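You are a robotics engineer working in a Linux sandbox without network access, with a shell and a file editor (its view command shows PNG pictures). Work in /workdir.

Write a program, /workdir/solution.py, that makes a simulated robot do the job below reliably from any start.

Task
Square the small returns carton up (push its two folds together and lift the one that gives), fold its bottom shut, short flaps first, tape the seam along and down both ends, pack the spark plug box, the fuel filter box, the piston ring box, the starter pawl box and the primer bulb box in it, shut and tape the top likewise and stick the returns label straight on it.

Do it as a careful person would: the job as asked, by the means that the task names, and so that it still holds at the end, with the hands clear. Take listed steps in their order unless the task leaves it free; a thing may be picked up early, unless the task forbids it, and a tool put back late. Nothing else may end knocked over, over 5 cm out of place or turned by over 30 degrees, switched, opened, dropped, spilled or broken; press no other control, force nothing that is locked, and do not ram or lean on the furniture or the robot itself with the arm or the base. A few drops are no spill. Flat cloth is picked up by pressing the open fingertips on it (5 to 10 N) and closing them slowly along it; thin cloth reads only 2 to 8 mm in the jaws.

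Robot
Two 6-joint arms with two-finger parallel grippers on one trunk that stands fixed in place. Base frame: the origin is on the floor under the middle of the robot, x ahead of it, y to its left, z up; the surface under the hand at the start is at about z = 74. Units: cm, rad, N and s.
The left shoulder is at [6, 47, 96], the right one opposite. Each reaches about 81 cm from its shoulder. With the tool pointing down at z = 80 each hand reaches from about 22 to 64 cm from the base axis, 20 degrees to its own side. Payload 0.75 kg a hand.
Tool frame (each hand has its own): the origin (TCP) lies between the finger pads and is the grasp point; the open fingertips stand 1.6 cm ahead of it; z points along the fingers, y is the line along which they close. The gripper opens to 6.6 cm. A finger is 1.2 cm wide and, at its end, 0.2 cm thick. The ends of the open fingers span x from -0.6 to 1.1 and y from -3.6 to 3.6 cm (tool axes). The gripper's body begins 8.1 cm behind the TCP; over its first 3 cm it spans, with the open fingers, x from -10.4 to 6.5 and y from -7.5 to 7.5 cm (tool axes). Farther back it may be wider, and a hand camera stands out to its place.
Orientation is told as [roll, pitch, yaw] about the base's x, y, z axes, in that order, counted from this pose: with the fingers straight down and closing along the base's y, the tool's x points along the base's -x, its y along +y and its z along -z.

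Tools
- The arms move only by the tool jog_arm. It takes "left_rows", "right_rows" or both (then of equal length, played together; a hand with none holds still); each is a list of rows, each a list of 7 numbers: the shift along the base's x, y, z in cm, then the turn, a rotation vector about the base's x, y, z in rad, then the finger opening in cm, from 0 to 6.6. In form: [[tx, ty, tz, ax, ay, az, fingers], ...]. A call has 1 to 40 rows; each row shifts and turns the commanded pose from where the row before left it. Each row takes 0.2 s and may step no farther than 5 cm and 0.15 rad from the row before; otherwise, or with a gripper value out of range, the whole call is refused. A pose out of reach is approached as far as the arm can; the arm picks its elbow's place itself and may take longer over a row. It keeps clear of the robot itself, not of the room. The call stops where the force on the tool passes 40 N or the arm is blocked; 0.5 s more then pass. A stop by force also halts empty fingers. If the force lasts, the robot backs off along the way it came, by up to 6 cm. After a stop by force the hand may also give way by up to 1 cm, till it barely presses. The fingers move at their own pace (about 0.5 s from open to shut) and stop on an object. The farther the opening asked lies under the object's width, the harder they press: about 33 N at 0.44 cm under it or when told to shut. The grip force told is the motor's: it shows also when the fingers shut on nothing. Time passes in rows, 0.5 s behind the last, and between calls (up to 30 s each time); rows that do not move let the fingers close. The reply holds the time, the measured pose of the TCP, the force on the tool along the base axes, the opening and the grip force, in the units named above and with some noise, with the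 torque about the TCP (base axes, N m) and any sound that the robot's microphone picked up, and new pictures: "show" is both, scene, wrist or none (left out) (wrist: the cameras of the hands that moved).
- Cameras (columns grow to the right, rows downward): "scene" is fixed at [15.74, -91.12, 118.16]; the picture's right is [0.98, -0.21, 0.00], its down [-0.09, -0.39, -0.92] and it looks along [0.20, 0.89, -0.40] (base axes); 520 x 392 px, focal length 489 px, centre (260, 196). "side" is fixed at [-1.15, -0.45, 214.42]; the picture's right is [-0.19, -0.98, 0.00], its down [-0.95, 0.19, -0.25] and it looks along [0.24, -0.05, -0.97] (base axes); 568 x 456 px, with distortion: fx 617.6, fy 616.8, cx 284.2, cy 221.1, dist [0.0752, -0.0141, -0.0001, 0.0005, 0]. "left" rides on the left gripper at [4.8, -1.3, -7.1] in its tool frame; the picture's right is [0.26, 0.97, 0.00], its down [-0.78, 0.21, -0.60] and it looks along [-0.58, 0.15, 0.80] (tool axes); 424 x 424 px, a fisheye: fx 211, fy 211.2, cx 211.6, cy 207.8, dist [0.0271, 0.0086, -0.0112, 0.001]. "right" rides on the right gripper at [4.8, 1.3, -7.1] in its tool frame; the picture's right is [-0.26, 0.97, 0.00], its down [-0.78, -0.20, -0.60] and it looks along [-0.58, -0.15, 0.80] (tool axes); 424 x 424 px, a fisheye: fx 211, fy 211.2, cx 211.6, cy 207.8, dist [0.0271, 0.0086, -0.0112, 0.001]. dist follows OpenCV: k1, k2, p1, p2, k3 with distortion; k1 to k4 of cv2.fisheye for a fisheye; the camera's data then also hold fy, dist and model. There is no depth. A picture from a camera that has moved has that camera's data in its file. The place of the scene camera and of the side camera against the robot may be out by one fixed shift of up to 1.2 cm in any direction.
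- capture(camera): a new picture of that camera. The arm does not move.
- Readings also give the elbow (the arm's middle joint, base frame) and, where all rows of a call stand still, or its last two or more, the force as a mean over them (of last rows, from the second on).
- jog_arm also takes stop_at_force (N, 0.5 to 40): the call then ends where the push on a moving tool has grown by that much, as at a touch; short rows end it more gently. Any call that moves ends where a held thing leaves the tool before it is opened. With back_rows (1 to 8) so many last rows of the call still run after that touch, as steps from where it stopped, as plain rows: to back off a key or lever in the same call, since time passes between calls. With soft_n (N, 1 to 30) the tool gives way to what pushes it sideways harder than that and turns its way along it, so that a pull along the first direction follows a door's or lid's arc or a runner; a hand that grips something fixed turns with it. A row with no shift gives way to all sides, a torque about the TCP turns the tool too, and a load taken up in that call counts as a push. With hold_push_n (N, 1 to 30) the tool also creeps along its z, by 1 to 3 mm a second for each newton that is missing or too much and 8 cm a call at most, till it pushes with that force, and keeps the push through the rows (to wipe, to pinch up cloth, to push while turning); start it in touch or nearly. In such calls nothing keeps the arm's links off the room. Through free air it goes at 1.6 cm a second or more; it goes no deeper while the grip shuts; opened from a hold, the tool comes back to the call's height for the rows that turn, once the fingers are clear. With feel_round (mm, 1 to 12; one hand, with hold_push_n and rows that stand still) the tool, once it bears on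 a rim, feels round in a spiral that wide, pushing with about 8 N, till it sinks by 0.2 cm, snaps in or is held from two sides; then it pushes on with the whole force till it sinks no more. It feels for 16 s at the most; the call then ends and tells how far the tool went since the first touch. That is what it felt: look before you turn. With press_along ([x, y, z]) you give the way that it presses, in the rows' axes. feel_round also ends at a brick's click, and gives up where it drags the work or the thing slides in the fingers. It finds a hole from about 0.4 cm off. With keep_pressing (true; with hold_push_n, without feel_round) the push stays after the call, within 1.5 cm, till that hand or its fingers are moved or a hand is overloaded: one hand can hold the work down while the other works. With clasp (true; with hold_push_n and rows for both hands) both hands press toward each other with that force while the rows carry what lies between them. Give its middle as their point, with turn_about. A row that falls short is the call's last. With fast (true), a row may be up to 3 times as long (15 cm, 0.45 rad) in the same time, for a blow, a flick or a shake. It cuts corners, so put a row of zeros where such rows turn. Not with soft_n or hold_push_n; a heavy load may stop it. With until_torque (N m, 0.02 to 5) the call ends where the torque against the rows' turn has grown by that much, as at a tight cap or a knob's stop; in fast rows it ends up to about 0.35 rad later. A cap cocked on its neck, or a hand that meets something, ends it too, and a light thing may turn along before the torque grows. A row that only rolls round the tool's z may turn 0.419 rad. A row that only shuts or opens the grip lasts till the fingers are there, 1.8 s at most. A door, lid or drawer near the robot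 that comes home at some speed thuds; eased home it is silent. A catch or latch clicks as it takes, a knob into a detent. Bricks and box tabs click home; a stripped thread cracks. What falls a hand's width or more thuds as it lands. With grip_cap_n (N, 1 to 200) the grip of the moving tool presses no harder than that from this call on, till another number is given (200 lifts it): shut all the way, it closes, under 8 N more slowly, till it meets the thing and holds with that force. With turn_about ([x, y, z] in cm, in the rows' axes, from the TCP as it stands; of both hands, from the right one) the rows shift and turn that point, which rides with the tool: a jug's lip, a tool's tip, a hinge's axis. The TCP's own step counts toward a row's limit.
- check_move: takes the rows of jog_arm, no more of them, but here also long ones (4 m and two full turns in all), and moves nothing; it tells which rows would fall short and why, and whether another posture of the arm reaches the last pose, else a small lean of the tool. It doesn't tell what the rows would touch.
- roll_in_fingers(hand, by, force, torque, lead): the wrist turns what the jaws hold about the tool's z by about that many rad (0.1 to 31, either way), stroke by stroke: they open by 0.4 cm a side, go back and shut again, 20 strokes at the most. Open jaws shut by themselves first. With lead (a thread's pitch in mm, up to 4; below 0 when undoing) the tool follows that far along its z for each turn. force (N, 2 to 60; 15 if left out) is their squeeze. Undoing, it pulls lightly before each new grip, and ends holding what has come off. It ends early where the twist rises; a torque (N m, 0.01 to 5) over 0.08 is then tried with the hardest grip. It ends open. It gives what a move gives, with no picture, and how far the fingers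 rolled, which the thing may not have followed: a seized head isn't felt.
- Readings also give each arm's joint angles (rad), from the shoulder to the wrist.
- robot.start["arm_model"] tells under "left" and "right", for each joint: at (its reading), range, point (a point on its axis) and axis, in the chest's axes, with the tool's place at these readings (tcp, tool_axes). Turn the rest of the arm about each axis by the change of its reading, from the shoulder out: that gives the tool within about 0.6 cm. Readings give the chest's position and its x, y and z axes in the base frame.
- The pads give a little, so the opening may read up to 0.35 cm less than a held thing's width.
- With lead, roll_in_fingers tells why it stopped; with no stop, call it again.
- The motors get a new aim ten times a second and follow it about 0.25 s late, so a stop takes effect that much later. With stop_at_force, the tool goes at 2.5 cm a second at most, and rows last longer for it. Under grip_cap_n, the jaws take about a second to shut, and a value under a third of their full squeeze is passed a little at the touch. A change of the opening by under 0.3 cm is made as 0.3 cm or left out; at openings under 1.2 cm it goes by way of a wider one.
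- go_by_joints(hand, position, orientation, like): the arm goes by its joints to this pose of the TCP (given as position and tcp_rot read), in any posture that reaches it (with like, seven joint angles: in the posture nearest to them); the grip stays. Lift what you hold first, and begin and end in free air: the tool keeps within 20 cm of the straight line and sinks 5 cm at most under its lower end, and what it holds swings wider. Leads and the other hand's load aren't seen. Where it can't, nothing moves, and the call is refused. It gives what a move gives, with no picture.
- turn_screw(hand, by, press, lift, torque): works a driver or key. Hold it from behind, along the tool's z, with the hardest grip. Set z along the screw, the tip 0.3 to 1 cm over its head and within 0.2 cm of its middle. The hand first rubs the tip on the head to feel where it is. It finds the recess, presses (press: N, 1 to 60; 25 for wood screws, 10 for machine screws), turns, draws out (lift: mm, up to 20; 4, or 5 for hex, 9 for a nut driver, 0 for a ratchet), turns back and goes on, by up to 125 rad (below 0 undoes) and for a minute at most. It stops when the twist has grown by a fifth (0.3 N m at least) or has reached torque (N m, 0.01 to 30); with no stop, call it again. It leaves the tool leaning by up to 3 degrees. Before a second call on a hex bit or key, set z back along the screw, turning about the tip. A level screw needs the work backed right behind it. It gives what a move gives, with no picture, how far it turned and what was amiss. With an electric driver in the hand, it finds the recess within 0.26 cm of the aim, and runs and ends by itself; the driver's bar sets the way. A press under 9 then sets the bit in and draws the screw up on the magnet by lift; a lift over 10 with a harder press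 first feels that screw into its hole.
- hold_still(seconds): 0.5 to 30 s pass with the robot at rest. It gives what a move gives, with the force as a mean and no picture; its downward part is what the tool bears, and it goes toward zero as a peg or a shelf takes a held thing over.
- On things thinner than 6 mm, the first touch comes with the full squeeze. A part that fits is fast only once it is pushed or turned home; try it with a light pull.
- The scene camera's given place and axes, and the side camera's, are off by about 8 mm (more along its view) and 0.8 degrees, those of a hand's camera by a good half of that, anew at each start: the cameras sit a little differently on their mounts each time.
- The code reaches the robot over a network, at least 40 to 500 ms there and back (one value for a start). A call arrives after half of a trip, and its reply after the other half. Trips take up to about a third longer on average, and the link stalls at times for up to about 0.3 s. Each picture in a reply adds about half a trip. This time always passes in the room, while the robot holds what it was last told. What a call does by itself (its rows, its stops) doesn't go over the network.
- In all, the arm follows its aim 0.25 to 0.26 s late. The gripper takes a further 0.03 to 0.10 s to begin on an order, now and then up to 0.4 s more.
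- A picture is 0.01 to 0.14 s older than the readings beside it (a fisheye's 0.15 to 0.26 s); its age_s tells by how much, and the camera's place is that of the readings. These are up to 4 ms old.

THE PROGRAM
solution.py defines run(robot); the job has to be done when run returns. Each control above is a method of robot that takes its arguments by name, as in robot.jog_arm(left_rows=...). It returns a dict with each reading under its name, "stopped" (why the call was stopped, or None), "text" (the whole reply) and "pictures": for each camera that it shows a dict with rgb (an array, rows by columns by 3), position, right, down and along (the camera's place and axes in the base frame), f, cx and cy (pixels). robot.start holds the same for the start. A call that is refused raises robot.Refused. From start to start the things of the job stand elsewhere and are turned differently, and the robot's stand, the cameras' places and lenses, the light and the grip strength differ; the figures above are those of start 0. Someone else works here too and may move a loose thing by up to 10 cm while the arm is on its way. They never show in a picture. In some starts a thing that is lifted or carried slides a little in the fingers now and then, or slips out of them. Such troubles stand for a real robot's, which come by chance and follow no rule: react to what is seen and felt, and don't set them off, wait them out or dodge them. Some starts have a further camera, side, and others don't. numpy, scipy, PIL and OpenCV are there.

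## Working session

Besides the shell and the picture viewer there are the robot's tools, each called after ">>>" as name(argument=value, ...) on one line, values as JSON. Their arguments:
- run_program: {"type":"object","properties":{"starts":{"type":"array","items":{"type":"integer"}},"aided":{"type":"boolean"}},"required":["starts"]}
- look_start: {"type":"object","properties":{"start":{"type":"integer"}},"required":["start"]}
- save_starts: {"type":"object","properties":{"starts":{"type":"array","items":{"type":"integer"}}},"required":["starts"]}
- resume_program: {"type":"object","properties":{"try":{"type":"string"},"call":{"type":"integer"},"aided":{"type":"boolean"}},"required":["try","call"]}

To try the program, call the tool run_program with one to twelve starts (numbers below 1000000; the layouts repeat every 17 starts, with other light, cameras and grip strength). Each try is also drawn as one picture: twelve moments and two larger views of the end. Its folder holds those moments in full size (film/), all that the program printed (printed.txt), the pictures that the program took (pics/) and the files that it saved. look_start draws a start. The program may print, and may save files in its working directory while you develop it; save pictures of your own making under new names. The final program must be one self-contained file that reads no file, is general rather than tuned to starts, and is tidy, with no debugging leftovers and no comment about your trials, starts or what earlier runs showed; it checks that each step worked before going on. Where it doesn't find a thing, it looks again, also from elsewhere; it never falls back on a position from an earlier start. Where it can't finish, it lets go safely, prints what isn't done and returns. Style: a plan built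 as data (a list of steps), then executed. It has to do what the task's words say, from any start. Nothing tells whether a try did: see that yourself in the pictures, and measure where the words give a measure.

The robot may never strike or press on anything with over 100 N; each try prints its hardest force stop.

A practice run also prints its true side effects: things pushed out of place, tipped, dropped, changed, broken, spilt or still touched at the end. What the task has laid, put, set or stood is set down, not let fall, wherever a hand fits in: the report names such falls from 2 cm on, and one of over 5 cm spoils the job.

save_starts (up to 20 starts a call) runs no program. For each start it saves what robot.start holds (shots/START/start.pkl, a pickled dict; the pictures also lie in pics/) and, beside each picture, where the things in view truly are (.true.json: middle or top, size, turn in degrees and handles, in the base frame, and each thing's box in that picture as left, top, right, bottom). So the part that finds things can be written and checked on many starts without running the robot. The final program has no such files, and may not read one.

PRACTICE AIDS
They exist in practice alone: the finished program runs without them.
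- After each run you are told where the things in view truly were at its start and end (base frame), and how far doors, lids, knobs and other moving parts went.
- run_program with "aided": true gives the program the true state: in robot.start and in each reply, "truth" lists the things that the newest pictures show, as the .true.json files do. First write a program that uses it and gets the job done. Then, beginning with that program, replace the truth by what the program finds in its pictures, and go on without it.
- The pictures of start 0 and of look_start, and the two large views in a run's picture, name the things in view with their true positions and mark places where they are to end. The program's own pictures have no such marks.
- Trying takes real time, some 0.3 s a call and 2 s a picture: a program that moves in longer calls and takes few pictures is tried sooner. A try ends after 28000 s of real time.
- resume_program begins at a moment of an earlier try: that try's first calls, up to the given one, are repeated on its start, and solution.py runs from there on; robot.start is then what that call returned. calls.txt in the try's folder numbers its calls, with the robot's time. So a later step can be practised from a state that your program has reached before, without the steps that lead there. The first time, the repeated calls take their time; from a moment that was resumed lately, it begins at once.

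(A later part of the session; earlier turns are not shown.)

>>> resume_program(try="012_start0", call=9, aided=true)

```text
start 0: the program ran to its end; ended at 70 s after 40 calls; force stops 0; side effects: none; picture: runs/014_start0/film.png
truly, at the start (base frame, cm): spark plug box middle [31.5, 33.1, 75.3], turned 164.0 degrees; small returns carton inside top [40.7, 3.6, 82.0], turned -96.0 degrees; fuel filter box middle [41.8, 29.2, 75.7], turned -172.0 degrees; piston ring box middle [31.1, -32.0, 75.0], turned -162.0 degrees; starter pawl box middle [32.7, -45.3, 75.2], turned -3.0 degrees; primer bulb box middle [44.4, -26.8, 75.6], turned -94.0 degrees; returns label middle [57.4, 33.2, 81.5], turned -53.0 degrees; small returns carton left bottom flap middle [37.0, 7.5, 75.0], turned to 0.0 degrees (shut 90.0, open 0.0); small returns carton back bottom flap middle [34.8, -10.9, 75.3], turned to 0.0 degrees (shut 90.0, open 0.0); small returns carton left wall middle [45.4, 6.7, 75.0], turned to 2.0 degrees (shut 90.0, open 0.0); small returns carton right bottom flap middle [34.8, -14.4, 74.6], turned to -0.0 degrees (shut 90.0, open 0.0); small returns carton front bottom flap middle [36.2, 4.0, 74.4], turned to 0.0 degrees (shut 90.0, open 0.0); small returns carton back wall middle [43.6, -11.8, 75.3], turned to 178.0 degrees (shut 90.0, open 0.0); small returns carton right wall middle [43.3, -15.3, 74.6], turned to 2.0 degrees (shut 90.0, open 0.0); small returns carton left top flap middle [53.9, 5.8, 75.0], turned to 0.0 degrees (shut 90.0, open 0.0); label feeder middle [59.5, 34.8, 77.7], turned -53.0 degrees
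truly, at the end (base frame, cm): small returns carton middle [41.7, -1.9, 74.4], turned -90.0 degrees; spark plug box middle [31.5, 33.1, 75.3], turned 164.0 degrees; small returns carton inside top [37.2, -1.9, 82.0], turned -90.0 degrees; fuel filter box middle [41.8, 29.2, 75.7], turned -172.0 degrees; piston ring box middle [31.1, -32.0, 75.0], turned -162.0 degrees; starter pawl box middle [32.7, -45.3, 75.2], turned -3.0 degrees; primer bulb box middle [44.4, -26.8, 75.6], turned -94.0 degrees; returns label middle [57.4, 33.2, 81.5], turned -53.0 degrees; small returns carton back wall middle [41.7, -13.7, 84.0], turned to 142.0 degrees (shut 90.0, open 0.0); small returns carton back bottom flap middle [32.8, -13.7, 84.0], turned to 0.0 degrees (shut 90.0, open 0.0); small returns carton back top flap middle [50.5, -13.7, 84.0], turned to 0.0 degrees (shut 90.0, open 0.0); small returns carton right wall middle [41.6, -18.9, 79.0], turned to 38.0 degrees (shut 90.0, open 0.0); small returns carton right bottom flap middle [33.1, -18.9, 79.0], turned to 0.1 degrees (shut 90.0, open 0.0); small returns carton right top flap middle [50.1, -18.9, 79.0], turned to -0.0 degrees (shut 90.0, open 0.0); small returns carton left wall middle [41.7, 3.3, 79.3], turned to 38.0 degrees (shut 90.0, open 0.0); small returns carton left bottom flap middle [33.2, 3.4, 79.3], turned to 0.0 degrees (shut 90.0, open 0.0)
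truly, parts that move: small returns carton left bottom flap turns from 90 (shut) to 0 (open) degrees: 0 at the start, 0 to 0 on the way, 0 at the end; small returns carton back bottom flap turns from 90 (shut) to 0 (open) degrees: 0 at the start, 0 to 0 on the way, 0 at the end; small returns carton left wall turns from 90 (shut) to 0 (open) degrees: 2 at the start, 2 to 107 on the way, 38 at the end; small returns carton right bottom flap turns from 90 (shut) to 0 (open) degrees: -0 at the start, -0 to 0.1 on the way, 0.1 at the end; small returns carton front bottom flap turns from 90 (shut) to 0 (open) degrees: 0 at the start, 0 to 0.2 on the way, 0.2 at the end; small returns carton back wall turns from 90 (shut) to 0 (open) degrees: 178 at the start, 73 to 178 on the way, 142 at the end; small returns carton right wall turns from 90 (shut) to 0 (open) degrees: 2 at the start, 2 to 107 on the way, 38 at the end; small returns carton left top flap turns from 90 (shut) to 0 (open) degrees: 0 at the start, 0 to 0 on the way, 0 at the end
 fit 0.08 
#19 l[41.8 18.4 74.6] e[0.3 0.5 0.3] r0 F[-7 10 11] o6.60 r[ 41.7 -18.8  77.8] e[ 0.2 -0.5 -0.1] r1 F[ 4 -5 -3] o6.60  
   CARTON#20 [41.6  0.  76.4] x az 90.0 el -4.3 z [100   0   1] angle 2.0  fit 0.09 
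#21 l[42.  16.7 74.6] e[0.5 0.8 0.3] r1 F[-2 12 11] o6.59 r[ 41.8 -18.4  83.1] e[ 0.4 -0.6  0. ] r1 F[ 4 -5 -2] o6.60  
   CARTON#22 [41.7 -0.7 79.2] x az 89.9 el -2.0 z [100   0   0] angle 29.3  fit 0.11 
#23 l[42.5 10.7 74.7] e[1.1 1.4 0.3] r1 F[-2 18  9] o6.59 r[ 42.1 -14.7  89.1] e[0.6 0.1 1.6] r3 F[-3 -7 15] o6.60  
   CARTON#24 [42.2 -1.8 82.3] x az 89.0 el 1.7 z [100  -2   0] angle 80.8  fit 0.07 
#25 l[43.1  9.9 74.7] e[1.6 1.6 0.3] r3 F[ 3 21  3] o6.59 r[ 42.4 -10.1  87.1] e[ 0.9 -1.3  0.7] r1 F[-10 -27  14] o6.60  
   CARTON#26 [42.8  0.  82.3] x az 89.1 el 2.8 z [100  -2   0] angle 107.0  fit 0.11 
#27 r[ 41.5 -24.   83.5] e[-0.   0.1  0.1] r0 F[1 0 1] o6.60  
   CARTON#28 [41.6 -7.8 80.1] x az 90.4 el 0.1 z [100   1   0] angle 46.7  fit 0.10 
#29 l[41.3 14.1 80.5] e[-0.1 -0.2  0.1] r0 F[ 4 -2 -4] o6.60 r[ 41.3 -32.1  91.7] e[-0.1 -0.1  0.2] r0 F[ 0  1 -2] o6.60  
#30 l[41.3 24.1 96.4] e[-0.2 -0.2 -0.1] r0 F[ 0  1 -4] o6.60 r[ 41.5 -32.1  99.5] e[ 0.  -0.1  0. ] r0 F[ 0  0 -4] o6.60  
   CARTON#31 [41.6 -7.8 80.1] x az 90.5 el 0.2 z [100   1   0] angle 46.7  fit 0.11 
== open: call 32 t38
#33 r[ 41.7 -20.9  87.5] e[0.  0.1 0.1] r0 F[ 1 -1  2] o6.60  
#34 r[ 41.7 -20.9  85.5] e[0.  0.1 0.1] r0 F[1 1 2] o6.60  
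#35 r[41.5 -8.1 89.2] e[-0.1 -0.1  0.1] r0 F[-4 -5  0] o6.60  
   CARTON#36 [41.6 -7.8 79.7] x az 90.3 el 0.1 z [100   0   0] angle 42.5  fit 0.07 
#37 r[41.5 -2.1 87.1] e[-0.  -0.   0.1] r0 F[-4 -3  0] o6.60  
   CARTON#38 [41.6 -7.8 79.7] x az 90.1 el -0.0 z [100   0   0] angle 42.5  fit 0.10 
#39 r[ 41.6 -10.8  95.1] e[ 0.  -0.2  0.1] r0 F[-1 -1 -4] o6.60  
   CARTON#40 [41.6 -7.8 79.7] x az 90.3 el 0.1 z [100   0   0] angle 42.5  fit 0.07 
#41 r[ 41.6 -21.3  86.5] e[-0.1  0.  -0.1] r0 F[1 0 1] o6.60  
#42 r[ 41.7 -21.4  84.6] e[-0. -0.  0.] r0 F[1 0 3] o6.60  
#43 r[41.6 -7.7 89.2] e[-0.1  0.   0.1] r0 F[-5 -3  0] o6.60  
   CARTON#44 [41.7 -7.8 79.2] x az 89.9 el 0.0 z [100   0   0] angle 38.0  fit 0.08 
#45 r[41.5  0.3 85.4] e[-0.1  0.   0.2] r0 F[-4 -4  1] o6.60  
   CARTON#46 [41.7 -7.8 79.2] x az 89.9 el -0.1 z [100   0   0] angle 38.0  fit 0.10 
#47 r[ 41.6 -10.4  95. ] e[-0.  -0.1  0. ] r0 F[-1  0 -3] o6.60  
   CARTON#48 [41.7 -7.8 79.2] x az 89.9 el 0.0 z [100   0   0] angle 38.0  fit 0.08 
== overfold: call 49 t70
```

```bash
cd /workdir; ls; cat src/a_geometry.py
```

```text
__pycache__
dev
mk.sh
mock.py
mont.py
pics
runs
shots
solution.py
src
start0
state
t1.py
t10.py
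t11.py
t12.py
t13.py
t14.py
t2.py
t3.py
t4.py
t5.py
t6.py
t7.py
t8.py
t9.py
tools_sheet.py
view
import copy
import math

import cv2
import numpy as np
from scipy.optimize import least_squares, minimize
from scipy.spatial.transform import Rotation

# ---------------------------------------------------------------- geometry

EX, EY, EZ = np.eye(3)
TABLE, MAT = 74.0, 74.2


class Failed(Exception):
    """A step could not be done."""


def vec(*values):
    return np.array(values, float)


def norm(v):
    return float(np.linalg.norm(v))


def unit(v):
    return np.asarray(v, float) / norm(v)


def sind(deg):
    return math.sin(math.radians(deg))


def cosd(deg):
    return math.cos(math.radians(deg))


def wrap(deg, period=360):
    return (deg + period / 2) % period - period / 2


def heading(deg):
    return vec(cosd(deg), sind(deg), 0)


def azimuth(v):
    return math.degrees(math.atan2(v[1], v[0]))


def turned(rotvec):
    return Rotation.from_rotvec(rotvec).as_matrix()


def rot(axis, deg):
    return turned(unit(axis) * math.radians(deg))


def rotvec(R):
    return Rotation.from_matrix(R).as_rotvec()


def tool(z, x=None, y=None):
    """Tool axes with the fingers along z and its x (camera side) or y (closing line) as near as can be to the one given."""
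    z = unit(z)
    y = np.cross(z, x) if y is None else np.asarray(y, float)
    y = unit(y - z * (y @ z))
    return np.column_stack([np.cross(y, z), y, z])


def leaning(toward, deg):
    """The direction that points down and by so many degrees toward a level direction."""
    return -EZ * cosd(deg) + toward * sind(deg)


def between(a, b, t):
    return a[0] + (b[0] - a[0]) * t, turned(rotvec(b[1] @ a[1].T) * t) @ a[1]


class Solid:
    """A box with its middle, its axes (columns) and its size."""

    def __init__(self, middle, axes, size):
        self.p, self.R, self.half = np.asarray(middle, float), np.asarray(axes, float), np.asarray(size, float) / 2

    def distance(self, points):
        d = np.abs((points - self.p) @ self.R) - self.half
        return np.linalg.norm(np.maximum(d, 0), axis=-1) + np.minimum(d.max(-1), 0)

    def hides(self, eye, points, short=0.3):
        """Which of the points lie behind this box as seen from the eye."""
        o, d = (eye - self.p) @ self.R, (points - eye) @ self.R
        d = np.where(np.abs(d) < 1e-9, 1e-9, d)
        a, b = (-self.half - o) / d, (self.half - o) / d
        enter, leave = np.minimum(a, b).max(-1), np.maximum(a, b).min(-1)
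        return (enter < leave) & (leave > 0) & (enter < 1 - short / np.linalg.norm(d, axis=-1))
```

```bash
cd /workdir; cat src/b_arms.py; cat src/c_carton.py
```

```text
# ---------------------------------------------------------------- arms

HANDS = ('left', 'right')
SIDE = {'left': -1, 'right': 1}
OPEN = 6.6
UPPER, BEND, FORE, WRIST = math.hypot(30, 6), math.atan2(6, 30), 30.0, 20.0
LOW = vec(-3.05, -1.80, 0.06, -3.05, -1.82, -3.05)
HIGH = vec(3.05, 1.21, 3.08, 3.05, 2.18, 3.05)
FRICTION = np.radians([0.16, 0.48, 0.11, 0.17, 0.25, 0.14])  # how far each joint trails its aim
LOADED = np.radians([0, 0.082, 0.082, 0, 0, 0])  # and how much farther for each N m on it
SAG = np.radians([0, 0.188, 0.094, 0.5, 0.4, 0.9])  # how far each N m bends it
TIP = vec(0.3, 0, 1.6)  # the point between the fingertips, from the TCP: every pose below is that of this point
DOWN = np.diag([-1.0, 1.0, -1.0])


def about_z(a):
    c, s = math.cos(a), math.sin(a)
    return np.array([[c, -s, 0], [s, c, 0], [0, 0, 1.0]])


def about_y(a):
    c, s = math.cos(a), math.sin(a)
    return np.array([[c, 0, s], [0, 1.0, 0], [-s, 0, c]])


def shoulder(hand):
    return vec(6, -47 * SIDE[hand], 96)


def links(hand, q):
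    """Elbow, wrist and tool axes at these joint angles."""
    s = SIDE[hand]
    waist = about_z(s * q[0])
    elbow = shoulder(hand) + UPPER * (waist @ about_y(q[1] + BEND))[:, 2]
    fore = waist @ about_y(q[1] + q[2])
    return elbow, elbow + FORE * fore[:, 2], fore @ about_z(s * q[3]) @ about_y(q[4]) @ about_z(s * q[5])


def forward(hand, q):
    _, wrist, R = links(hand, q)
    return wrist + R @ (TIP + WRIST * EZ), R


def inverse(hand, p, R, near=None):
    """Joint angles for a pose, and the margin to the nearest limit (below zero: out of reach)."""
    s = SIDE[hand]
    w = p - R @ (TIP + WRIST * EZ) - shoulder(hand)
    spare = (UPPER + FORE - 0.6 - norm(w)) / 10
    d = min(max(norm(w), 5), UPPER + FORE - 0.3)
    waist = math.atan2(w[1], w[0])
    lean = math.atan2(math.hypot(w[0], w[1]), w[2])
    upper = lean - math.acos((UPPER ** 2 + d * d - FORE ** 2) / (2 * UPPER * d)) - BEND
    fore = lean + math.acos((FORE ** 2 + d * d - UPPER ** 2) / (2 * FORE * d))
    M = (about_z(waist) @ about_y(fore)).T @ R
    pitch = math.acos(np.clip(M[2, 2], -1, 1))
    roll, spin = s * math.atan2(M[1, 2], M[0, 2]), s * math.atan2(M[2, 1], -M[2, 0])
    q = vec(s * waist, upper, fore - upper, roll, pitch, spin)
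    if near is not None:
        flipped = vec(*q[:3], wrap(roll + math.pi, math.tau), -pitch, wrap(spin + math.pi, math.tau))
        q = min(q, flipped, key=lambda o: np.abs(o - near).sum())
    return q, min(spare, (q - LOW).min(), (HIGH - q).min())


def weight_moments(hand, q):
    """What the arm's own weight does to each joint, in N m."""
    s, top = SIDE[hand], shoulder(hand)
    elbow, wrist, R = links(hand, q)
    level = about_z(s * q[0])[:, 1]
    fore = (wrist - elbow) / FORE
    axes = (s * EZ, level, level, s * fore, rot(fore, s * math.degrees(q[3])) @ level, s * R[:, 2])
    masses = ((0.8, (top + elbow) / 2, 2), (0.85, (elbow + wrist) / 2, 3), (0.9, wrist + R @ vec(-1.5, 0, 9), 6))
    return vec(*(sum(np.cross(at - pivot, -0.098 * mass * EZ) @ axis for mass, at, last in masses if j < last)
                 for j, (pivot, axis) in enumerate(zip((top, top, elbow, elbow, wrist, wrist), axes))))


def hand_points(opening):
    """Points on the outside of a hand, in tool axes from the point between its fingertips."""
    points = []
    for back in (0, 0.7, 1.5, 2.5, 3.5, 4.5, 5.5, 7.3, 9.2):
        half, thick = min(0.6 + 0.37 * back, 3.2), min(0.2 + 0.39 * back, 2.3)
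        points += [(x * half, s * (opening / 2 + y * thick), -back) for x in (-1, 0, 1) for y in (0, 1) for s in (-1, 1)]
    points += [(x * (3.0 - 0.12 * abs(y)) - 0.3, y, z) for x in (-1, 0, 1) for y in np.linspace(-7.7, 7.7, 9) for z in (-9.4, -12.5)]
    points += [(x, y, z) for x, z in ((4, -8.6), (5.4, -8.1), (6.3, -9.3), (5.2, -10.6)) for y in (-2.2, 0, 2.2)]
    points += [(x, y, z) for x, z in ((-5.5, -13), (-7, -12), (-8.6, -11.2), (-10.2, -11.6), (-11.2, -13.8), (-7.5, -16)) for y in (-2.3, 0, 2.3)]
    points += [(x, y, z) for x in (-3, 2.6) for y in (-2.8, 2.8) for z in (-15, -18, -21.6, -24)]
    return np.array(points, float)


def clearance(pose, opening, solids, skip=0):
    """Least distance from a hand at this pose to the solids, leaving out so many cm of the fingers' ends."""
    points = hand_points(opening)
    points = pose[0] + points[-points[:, 2] >= skip] @ pose[1].T
    return min((s.distance(points).min() for s in solids), default=99.0)


class Arm:
    """One arm: its joint offsets, what it was last told, and where it truly is."""

    def __init__(self, hand, reply):
        self.hand = hand
        self.offset = np.zeros(6)
        self.mount = np.zeros(6)
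        self.bias = vec(0, 0, 0.8), turned(np.radians([-0.8 * SIDE[hand], -0.7, 0]))
        self.lead = np.zeros(6)
        self.grip = OPEN
        self.read(reply)
        self.rest()

    def read(self, reply):
        hand = self.hand
        R = Rotation.from_euler('xyz', reply[hand + '_tcp_rot']).as_matrix() @ DOWN
        self.told = np.array(reply[hand + '_position'], float) + R @ TIP, R
        self.joints = np.delete(np.array(reply[hand + '_joint angles'], float), 2)
        self.force = np.array(reply[hand + '_contact_force'], float)
        self.opening = reply[hand + '_opening']

    @property
    def pose(self):
        (p, R), (a, A), (b, B) = self.told, forward(self.hand, self.joints), forward(self.hand, self.joints + self.offset)
        return p + b - a, B @ A.T @ R

    @property
    def error(self):
        return self.pose[0] - self.aim[0]

    def rest(self):
        """Take the arm's aim to be where it is, as the robot does after a stop."""
        self.sent, self.aim, self.q = self.told, self.pose, self.joints + self.offset
        self.driven = self.q

    def learn(self):
        """In free air, what is left between the aim and the hand is allowed for from now on."""
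        self.bias = self.bias[0] + self.error, self.bias[1] @ self.aim[1].T @ self.pose[1]

    def row_to(self, q, grip):
        """The row that takes the hand to these true joint angles, with friction and sag allowed for, and whether it gets there."""
        self.aim, self.q, self.grip = forward(self.hand, q), q, grip
        driven = inverse(self.hand, self.aim[0] - self.bias[0], self.aim[1] @ self.bias[1].T, q)[0]
        moments = weight_moments(self.hand, q)
        band = 0.92 * (FRICTION + LOADED * np.abs(moments))
        self.lead, self.driven = np.clip(self.lead + 12 * (driven - self.driven), -band, band), driven
        p, R = forward(self.hand, np.clip(driven - self.offset + self.lead - SAG * moments, LOW, HIGH))
        tcp = self.sent[0] - self.sent[1] @ TIP
        shift, turn = p - R @ TIP - tcp, rotvec(R @ self.sent[1].T)
        share = min(1, 4.9 / (norm(shift) + 1e-9), 0.148 / (norm(turn) + 1e-9))
        R = turned(turn * share) @ self.sent[1]
        self.sent = tcp + shift * share + R @ TIP, R
        return [round(float(v), 5) for v in (*shift * share, *turn * share, grip)], share == 1


class Hands:
    """Moves both arms along true poses."""

    def __init__(self, robot):
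        self.robot = robot
        self.arms = {hand: Arm(hand, robot.start) for hand in HANDS}

    def __getitem__(self, hand):
        return self.arms[hand]

    def call(self, name, **arguments):
        reply = getattr(self.robot, name)(**arguments)
        if 'left_tcp_rot' in reply:
            for arm in self.arms.values():
                arm.read(reply)
        return reply

    def play(self, tracks, wait=0, **options):
        """Runs tracks (hand: list of joint angles with an opening, one a row); tells why it stopped, if it did."""
        rows, before = [], {hand: self[hand].q for hand in tracks}
        for k in range(max(map(len, tracks.values()))):
            goal = {hand: track[min(k, len(track) - 1)] for hand, track in tracks.items()}
            n = max(self.rows_between(hand, before[hand], q, 4.4, 0.13) for hand, (q, _) in goal.items())
            rows += [{hand: (before[hand] + (q - before[hand]) * (i + 1) / n, grip) for hand, (q, grip) in goal.items()} for i in range(n)]
            before = {hand: q for hand, (q, _) in goal.items()}
        rows += rows[-1:] * wait
        while rows:
            part = {hand + '_rows': [] for hand in tracks}
            for _ in range(40):
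                steps = {hand: self[hand].row_to(*rows[0][hand]) for hand in tracks}
                for hand, (row, _) in steps.items():
                    part[hand + '_rows'].append(row)
                if all(there for _, there in steps.values()):
                    rows.pop(0)
                if not rows:
                    break
            stopped = self.call('jog_arm', show='none', **part, **options)['stopped']
            if stopped:
                for hand in tracks:
                    self[hand].rest()
                return stopped
        return None

    @staticmethod
    def rows_between(hand, a, b, step, turn):
        poses = [forward(hand, a + (b - a) * t) for t in np.linspace(0, 1, 5)]
        longest = max(max(norm(u[0] - v[0]) / step, norm(rotvec(u[1] @ v[1].T)) / turn) for u, v in zip(poses, poses[1:]))
        return max(1, math.ceil(max(4 * longest, np.abs(b - a).max() / 0.25) - 1e-6))

    def move(self, step=3.0, turn=0.11, wait=0, **goals):
        """Straight lines through the waypoints (position, axes, opening) of each hand; what is left out stays."""
        paths = {hand: goals.pop(hand) for hand in HANDS if hand in goals}
        paths = {hand: path if isinstance(path, list) else [path] for hand, path in paths.items()}
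        at = {hand: (*self[hand].aim, self[hand].grip) for hand in paths}
        q = {hand: self[hand].q for hand in paths}
        tracks = {hand: [] for hand in paths}
        for k in range(max(map(len, paths.values()))):
            to = {}
            for hand, path in paths.items():
                point = (*path[min(k, len(path) - 1)], None, None, None)
                to[hand] = tuple(old if new is None else new for old, new in zip(at[hand], point))
            n = max(1, *(math.ceil(max(norm(to[h][0] - at[h][0]) / step, norm(rotvec(to[h][1] @ at[h][1].T)) / turn) - 1e-6) for h in paths))
            for hand in paths:
                for i in range(n):
                    q[hand] = self.solve(hand, between(at[hand], to[hand], (i + 1) / n), q[hand])
                    tracks[hand].append((q[hand], to[hand][2]))
            at = to
        return self.play(tracks, wait, **goals)

    def solve(self, hand, pose, near):
        q, margin = inverse(hand, *pose, near)
        if margin < -0.15 or np.abs(q - near).max() > 2.0:
            raise Failed('the %s hand cannot get there' % hand)
        return q

    def swing(self, **goals):
        """A move through free air, evenly in all joints."""
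        tracks = {hand: [(inverse(hand, *goal[:2])[0], goal[2] if len(goal) > 2 else self[hand].grip)] for hand, goal in goals.items()}
        stopped = self.play(tracks, 1)
        for hand in goals:
            self[hand].learn()
        return stopped

    def settle(self, tolerance=0.15, **goals):
        """A move that ends in free air, with what the soft joints leave over taken out."""
        hands = [hand for hand in HANDS if hand in goals]
        stopped = self.move(wait=1, **goals)
        for _ in range(3):
            hands = [hand for hand in hands if norm(self[hand].error) > tolerance]
            if stopped or not hands:
                break
            for hand in hands:
                self[hand].learn()
            stopped = self.move(wait=1, **{hand: () for hand in hands})
        return stopped


# ---------------------------------------------------------------- the carton

LONG, SHORT, BOARD = 22.0, 15.0, 0.35  # inside measures and the board's thickness
HINGE = {'long': 5.03, 'short': 4.68}  # from the middle to the flaps' hinges
FLAP = 7.55
RIM = HINGE['long'] + BOARD / 2
WALLS = ('front', 'right', 'back', 'left')


class Carton:
    """The carton's middle, its axes (x along the front wall to its left, y from the front wall inward, z from bottom to top),
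    the angle between the front and right walls (0 flat, 90 square) and each flap's angle (0 in line with its wall, 90 shut)."""

    def __init__(self, p, R, angle=90.0):
        self.p, self.R, self.angle = p, R, angle
        self.flaps = {(wall, end): 0.0 for wall in WALLS for end in (-1, 1)}

    def wall(self, name):
        """The middle of a wall's inner face, its outward normal, its level direction and its width."""
        long, short = self.R[:, 0], self.R @ vec(-cosd(self.angle), sind(self.angle), 0)
        along, across, width, depth = (long, short, LONG, SHORT) if name in ('front', 'back') else (short, long, SHORT, LONG)
        across = across * (1 if name in ('back', 'left') else -1)
        out = np.cross(self.R[:, 2], along)
        return self.p + across * depth / 2, out * np.sign(out @ across), along, width

    def flap(self, name, end, angle=None):
        """The middle of a flap's hinge, the way from it to the free edge, and the flap's outward normal."""
        middle, out, _, width = self.wall(name)
        angle = self.flaps[name, end] if angle is None else angle
        up = end * self.R[:, 2]
        hinge = middle + out * BOARD / 2 + up * HINGE['long' if width == LONG else 'short']
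        return hinge, up * cosd(angle) - out * sind(angle), out * cosd(angle) + up * sind(angle)

    def panels(self):
        solids = {}
        for name in WALLS:
            middle, out, along, width = self.wall(name)
            height = 2 * HINGE['long' if width == LONG else 'short']
            solids[name] = Solid(middle + out * BOARD / 2, np.column_stack([along, self.R[:, 2], out]), (width, height, BOARD))
            for end in (-1, 1):
                hinge, way, normal = self.flap(name, end)
                solids[name, end] = Solid(hinge + way * FLAP / 2, np.column_stack([along, way, normal]), (width - 0.5, FLAP, BOARD))
        return solids
```

```bash
cd /workdir; cat dev/aid.py dev/m1.py mock.py mont.py; ls runs/014_start0 runs/014_start0/pics
```

```text
import pickle, glob, os
np.set_printoptions(precision=1, suppress=True, linewidth=200)
class Log:
    calls = 0; truth = {}; joints = []; loud = True
_call = Hands.call
def call(self, name, **a):
    r = _call(self, name, **a); Log.calls += 1; Log.last = r if 'left_tcp_rot' in r else {**Log.last, **r}
    for t in r.get('truth') or []: Log.truth[t['name'].replace('small returns ', '')] = t
    if name == 'jog_arm':
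        s = []
        for h in HANDS:
            if h + '_rows' in a:
                A = self[h]; (p, R), (q, S) = A.aim, A.pose
                s.append('%s%s e%s r%.0f F%s o%.2f' % (h[0], q, q - p, math.degrees(norm(rotvec(S @ R.T))), np.round(A.force).astype(int), A.opening))
        extra = [l for l in r['text'].split('\n') if not l.startswith(('time', 'left_', 'right_', 'chest', 'left joints', 'right joints', 'truth'))]
        if Log.loud or r['stopped'] or extra: print('#%d' % Log.calls, ' '.join(s), r['stopped'] or '', ' | '.join(extra)[:200])
    return r
Hands.call = call
_solve = Hands.solve
def solve(self, hand, pose, near):
    q, m = inverse(hand, *pose, near)
    if m < 0 or np.abs(q - near).max() > 0.7: print('WARN', hand, pose[0], 'margin %.2f' % m, near, q)
    return _solve(self, hand, pose, near)
Hands.solve = solve

def peek(job, *cams):
    Log.truth = {}
    for c in cams or ('scene',): job.hands.call('capture', camera=c)
def true_carton(job, *cams):
    peek(job, *cams); T = Log.truth; c = job.carton
    if MOCK: return c
    ang = [t['now'] if 'back' not in n else 180 - t['now'] for n, t in T.items() if n.endswith(' wall')]
    if ang: c.angle = float(np.mean(ang))
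    for w in WALLS:
        for e, en in ((-1, 'bottom'), (1, 'top')):
            t = T.get('carton %s %s flap' % (w, en))
            if t: c.flaps[w, e] = t['now']
    p0, R0 = c.p, c.R
    def res(x):
        c.p, c.R = p0 + x[:3], turned(x[3:]) @ R0; r = list(x * 1e-3); P = c.panels()
        for w in WALLS:
            t = T.get('carton %s wall' % w if w != 'front' else 'carton')
            if t and w != 'front': r += list(P[w].p - t['centre'])
            for e, en in ((-1, 'bottom'), (1, 'top')):
                t = T.get('carton %s %s flap' % (w, en))
                if t: r += list(c.flap(w, e)[0] - t['pivot']) + list(P[w, e].p - t['centre'])
        return r
    r = least_squares(res, np.zeros(6)); res(r.x)
    print('   CARTON#%d' % Log.calls, c.p, 'x az %.1f el %.1f' % (azimuth(c.R[:, 0]), math.degrees(math.asin(c.R[2, 0]))), 'z', np.round(c.R[:, 2] * 100).astype(int), 'angle %.1f' % c.angle,
          ' '.join('%s%s%d' % (w[0], 'bt'[e > 0], a) for (w, e), a in c.flaps.items() if abs(a) > 0.5), 'fit %.2f' % np.abs(r.fun).max(),
          [(n, {k: v for k, v in t.items() if k not in ('name', 'box')}) for n, t in T.items() if 'tape' in n and 'gun' not in n] or '')
    return c

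def key(r): return '%08.2f_%s' % (r['time'], '_'.join('%.0f' % v for v in (*r['left_position'], *r['right_position'])))
MOCK = False
def run(robot):
    Log.last = robot.start
    for t in robot.start.get('truth') or []: Log.truth[t['name'].replace('small returns ', '')] = t
    done = -1
    if robot.start['time'] > 0.5:
        fs = sorted(glob.glob('/workdir/state/*.pkl'), key=lambda f: (f.split('/')[-1][:-4] != key(robot.start), abs(float(f.split('/')[-1][:8]) - robot.start['time']), -os.path.getmtime(f)))
        state, name, Log.calls = pickle.load(open(fs[0], 'rb'))
        print('resumed after', name, fs[0].split('/')[-1], key(robot.start))
        job = Job(robot); thaw(job, state)
        done = [s[0] for s in PLAN].index(name)
    else:
        job = Job(robot)
    for name, step, *args in PLAN[done + 1:]:
        try: step(job, *args)
        except Failed as e: print('FAILED', name, e); return
        if MOCK: print('==', name); continue
        job.hands.call('hold_still', seconds=0.5)
        print('== %s: call %d t%.0f' % (name, Log.calls, Log.last['time']))
        pickle.dump((freeze(job), name, Log.calls), open('/workdir/state/%s.pkl' % key(Log.last), 'wb'))
def pack(v):
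    if type(v).__name__ in globals() and type(v) is globals()[type(v).__name__] and hasattr(v, '__dict__'):
        return ('@', type(v).__name__, {k: pack(x) for k, x in v.__dict__.items() if k != 'robot'})
    if isinstance(v, dict): return {k: pack(x) for k, x in v.items()}
    if isinstance(v, list): return [pack(x) for x in v]
    return v
def unpack(v):
    if isinstance(v, tuple) and len(v) == 3 and isinstance(v[0], str) and v[0] == '@':
        o = object.__new__(globals()[v[1]]); o.__dict__.update({k: unpack(x) for k, x in v[2].items()}); return o
    if isinstance(v, dict): return {k: unpack(x) for k, x in v.items()}
    if isinstance(v, list): return [unpack(x) for x in v]
    return v
def freeze(job): return pack(job)
def thaw(job, state):
    robot = job.hands.robot; job.__dict__.update(unpack(state).__dict__); job.hands.robot = robot
    for a in job.hands.arms.values(): a.read(robot.start)
class Job:
    def __init__(self, robot):
        self.hands = Hands(robot)
        self.carton = Carton(vec(42, 0, 75), np.column_stack([EY, EZ, EX]), 2)

def cal0(job):
    H = job.hands
    H['left'].offset = np.radians([-0.9, .1, -.8, 4.25, -.45, 2.3]); H['left'].mount = vec(*np.radians([.12, -.4, -.07]), -.43, .33, .4)
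    H['right'].offset = np.radians([1.3, 0, 0, -3.25, -3.0, 5.05]); H['right'].mount = vec(*np.radians([-.15, -.2, .02]), -.65, -.03, .45)
    for h in HANDS: H[h].rest()
    true_carton(job, "side")
    job.mat = vec(42.1, 0.7, MAT)

def slide(job):
    H, c = job.hands, job.carton
    def poses(p, yaw, dz):
        n = heading(yaw)
        return {h: (vec(*(p - SIDE[h] * 11 * n)[:2], 75.2 + dz), tool(leaning(SIDE[h] * n, 25), x=-SIDE[h] * n)) for h in HANDS}
    yaw = azimuth(c.R[:, 0]); goal = job.mat + vec(-1, -1, 0)
    H.swing(**poses(c.p, yaw, 8)); H.move(**poses(c.p, yaw, 1)); H.move(**poses(c.p, yaw, -0.5), step=0.6, wait=2)
    H.move(**poses(goal, 90, -0.5), step=0.7, turn=0.03, wait=1)
    H.move(**poses(goal, 90, 5))
    true_carton(job, 'scene')

def open_up(job):
    H, c = job.hands, job.carton
    n = unit(c.R[:, 0] * vec(1, 1, 0)); left = vec(*(c.p + 18.5 * n)[:2], MAT)
    def poses(angle, shift, r, gap=0, lift=0.0):
        fold = left - n * shift
        L = tool(leaning(-n, np.interp(angle, (15, 50, 115), (26, 35, 54))), x=n); R = tool(leaning(n, np.interp(angle, (2, 30, 115), (35, 45, 62))), x=-n)
        at = fold - 22 * n + 0.35 * EZ + r * (-n * cosd(angle) + EZ * sind(angle)) + np.interp(angle, (20, 50), (0, 0.35)) * (-n * sind(angle) - EZ * cosd(angle))
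        return dict(left=(fold + n * (gap + 0.6 * L[:, 0] @ n) + EZ * (lift - 0.25 - 0.6 * L[2, 0]), L), right=(at + 0.6 * R[:, 0] + EZ * lift, R))
    H.move(**poses(2, 0, 16, 1, 5)); H.settle(**poses(2, 0, 16, 1, 1.2)); H.move(**poses(2, 0, 16, 1), step=0.5)
    H.move(**poses(2, 0, 14.4, -0.5), step=0.4, wait=1)
    true_carton(job, 'scene')
    for group in ([(8, 0, 14.3)], [(15, 0.2, 14.2)], [(25, 0.8, 14.2), (40, 2.5, 14.2)], [(55, 4.5, 14), (70, 7, 13.8), (85, 9, 13.5)], [(100, 10, 13.5), (115, 10, 13.5)]):
        ps = [poses(a, s, r, -0.5 if a < 20 else -0.2) for a, s, r in group]
        H.move(**{h: [p[h] for p in ps] for h in HANDS}, step=0.8, wait=1)
        if true_carton(job, 'scene').angle < group[-1][0] - 15 and not MOCK: raise Failed('no')
    ps = [poses(a, 10, 13.5) for a in (100, 85, 70, 55, 45)]
    H.move(right=[p['right'] for p in ps], step=1.5)
    true_carton(job, 'scene')
    H.move(right=(H['right'].aim[0] + 8 * EZ - 8 * n,), left=(H['left'].aim[0] + 6 * EZ + 6 * n,))
    H.move(left=(H['left'].aim[0] + 16 * EZ + 10 * n,), right=(H['right'].aim[0] + 8 * EZ,))
    true_carton(job, 'scene')

def overfold(job):
    H, c = job.hands, job.carton
    for goal in (125, 135):
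        n = unit(c.R[:, 0] * vec(1, 1, 0)); base = c.wall('front')[0] - 8 * n; a0 = c.angle
        R = tool(leaning(n, 30), x=-n)
        at = lambda a, dz: (base + 15 * (-n * cosd(a) + EZ * sind(a)) + EZ * (0.35 + dz), R)
        H.move(right=[at(a0, 5), at(a0, 1.5)]); H.move(right=at(a0, -0.5), step=0.7, wait=1)
        for lo, hi in ((a0, 100), (100, goal)):
            H.move(right=[at(a, np.interp(a, (100, 125), (-0.6, -0.3))) for a in np.linspace(lo, hi, 8)[1:]], step=1.0, wait=1)
            true_carton(job, 'scene')
        H.move(right=[at(a, 0.8) for a in np.linspace(goal, 90, 6)] + [at(90, 5)], step=1.0, wait=1)
        true_carton(job, 'scene')

PLAN = [('cal', cal0), ('slide', slide), ('open', open_up), ('overfold', overfold)]
"""kinematic dry run of solution.py:  python mock.py [state-key-prefix]"""
import sys,pickle,glob,numpy as np,os
from scipy.spatial.transform import Rotation as Rot
import solution as S
S.MOCK=True; S.Log.loud=len(sys.argv)>2
class R:
    class Refused(Exception): pass
    def __init__(s):
        s.start=pickle.load(open('shots/0/start.pkl','rb')); s.t=0
        s.q={h:np.delete(np.array(s.start[h+'_joint angles']),2) for h in S.HANDS}; s.g={h:6.6 for h in S.HANDS}
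        if len(sys.argv)>1 and sys.argv[1]!='-':
            f=max((f for f in glob.glob('state/*.pkl') if pickle.load(open(f,'rb'))[1]==sys.argv[1]),key=os.path.getmtime)
            j=S.unpack(pickle.load(open(f,'rb'))[0]); s.t=float(f[6:14])
            for h in S.HANDS: s.q[h]=j.hands[h].q-j.hands[h].offset; s.g[h]=j.hands[h].grip
            s.start={**s.start,**s.reply()}
    def reply(s):
        r=dict(time=s.t,stopped=None,text='',pictures={})
        for h in S.HANDS:
            p,M=S.forward(h,s.q[h])
            r.update({h+'_position':p-M@S.TIP,h+'_tcp_rot':Rot.from_matrix(M@S.DOWN).as_euler('xyz'),h+'_joint angles':np.insert(s.q[h],2,0),h+'_contact_force':[0,0,0],h+'_opening':s.g[h],h+'_gripper_force':0,h+'_moment':[0,0,0]})
        return r
    def jog_arm(s,**k):
        for h in S.HANDS:
            for row in k.get(h+'_rows',[]):
                assert np.linalg.norm(row[:3])<=5 and np.linalg.norm(row[3:6])<=0.15 and 0<=row[6]<=6.6,row
                p,M=S.forward(h,s.q[h]); M2=Rot.from_rotvec(row[3:6]).as_matrix()@M
                s.q[h]=S.inverse(h,p-M@S.TIP+row[:3]+M2@S.TIP,M2,s.q[h])[0]; s.g[h]=row[6]
        s.t+=0.5+0.2*len(k.get('left_rows',k.get('right_rows'))); return s.reply()
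    def capture(s,camera): return dict(time=s.t,pictures={camera:s.start.get('pictures',{}).get(camera)},text='',stopped=None)
    def hold_still(s,seconds): s.t+=seconds; return s.reply()
S.run(R())
import sys,cv2,numpy as np,glob,os
# usage: mont.py run scale cols item...   item = name[:x0,y0,x1,y1]; name like 006_scene or glob; -> view/a.png
run,sc,cols=sys.argv[1],float(sys.argv[2]),int(sys.argv[3])
d=glob.glob(f'/workdir/runs/{int(run):03d}_*')[0]
ims=[]
for it in sys.argv[4:]:
    crop=None;sl=None
    if ':' in it: it,c=it.split(':'); crop=list(map(int,c.split(',')))
    if '@' in it: it,sl=it.split('@')
    fs=sorted(glob.glob(it+'.png' if it.startswith('/') else f'{d}/{it}.png' if '/' in it else f'{d}/pics/{it}.png'))
    if sl: fs=eval('fs['+sl.replace('~',':')+']'); fs=[fs] if isinstance(fs,str) else fs
    if not fs: print('missing',it)
    for f in fs:
        im=cv2.imread(f)
        if crop: im=im[crop[1]:crop[3],crop[0]:crop[2]]
        im=cv2.resize(im,None,fx=sc,fy=sc,interpolation=cv2.INTER_CUBIC if sc>1 else cv2.INTER_AREA)
        cv2.putText(im,f.split('/')[-1][:-4],(3,14),0,0.5,(0,255,255),1)
        ims.append(im)
H=max(i.shape[0] for i in ims);W=max(i.shape[1] for i in ims)
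rows=(len(ims)+cols-1)//cols
M=np.zeros((H*rows,W*min(cols,len(ims)),3),np.uint8)
for k,i in enumerate(ims): M[k//cols*H:k//cols*H+i.shape[0],k%cols*W:k%cols*W+i.shape[1]]=i
cv2.imwrite('/workdir/view/a.png',M); print(M.shape)
runs/014_start0:
calls.txt
film
film.png
pics
printed.txt
solution.py

runs/014_start0/pics:
021_scene.json
021_scene.png
023_scene.json
023_scene.png
025_scene.json
025_scene.png
027_scene.json
027_scene.png
029_scene.json
029_scene.png
031_scene.json
031_scene.png
033_scene.json
033_scene.png
036_scene.json
036_scene.png
042_scene.json
042_scene.png
044_scene.json
044_scene.png
046_scene.json
046_scene.png
051_scene.json
051_scene.png
053_scene.json
053_scene.png
056_scene.json
056_scene.png
```

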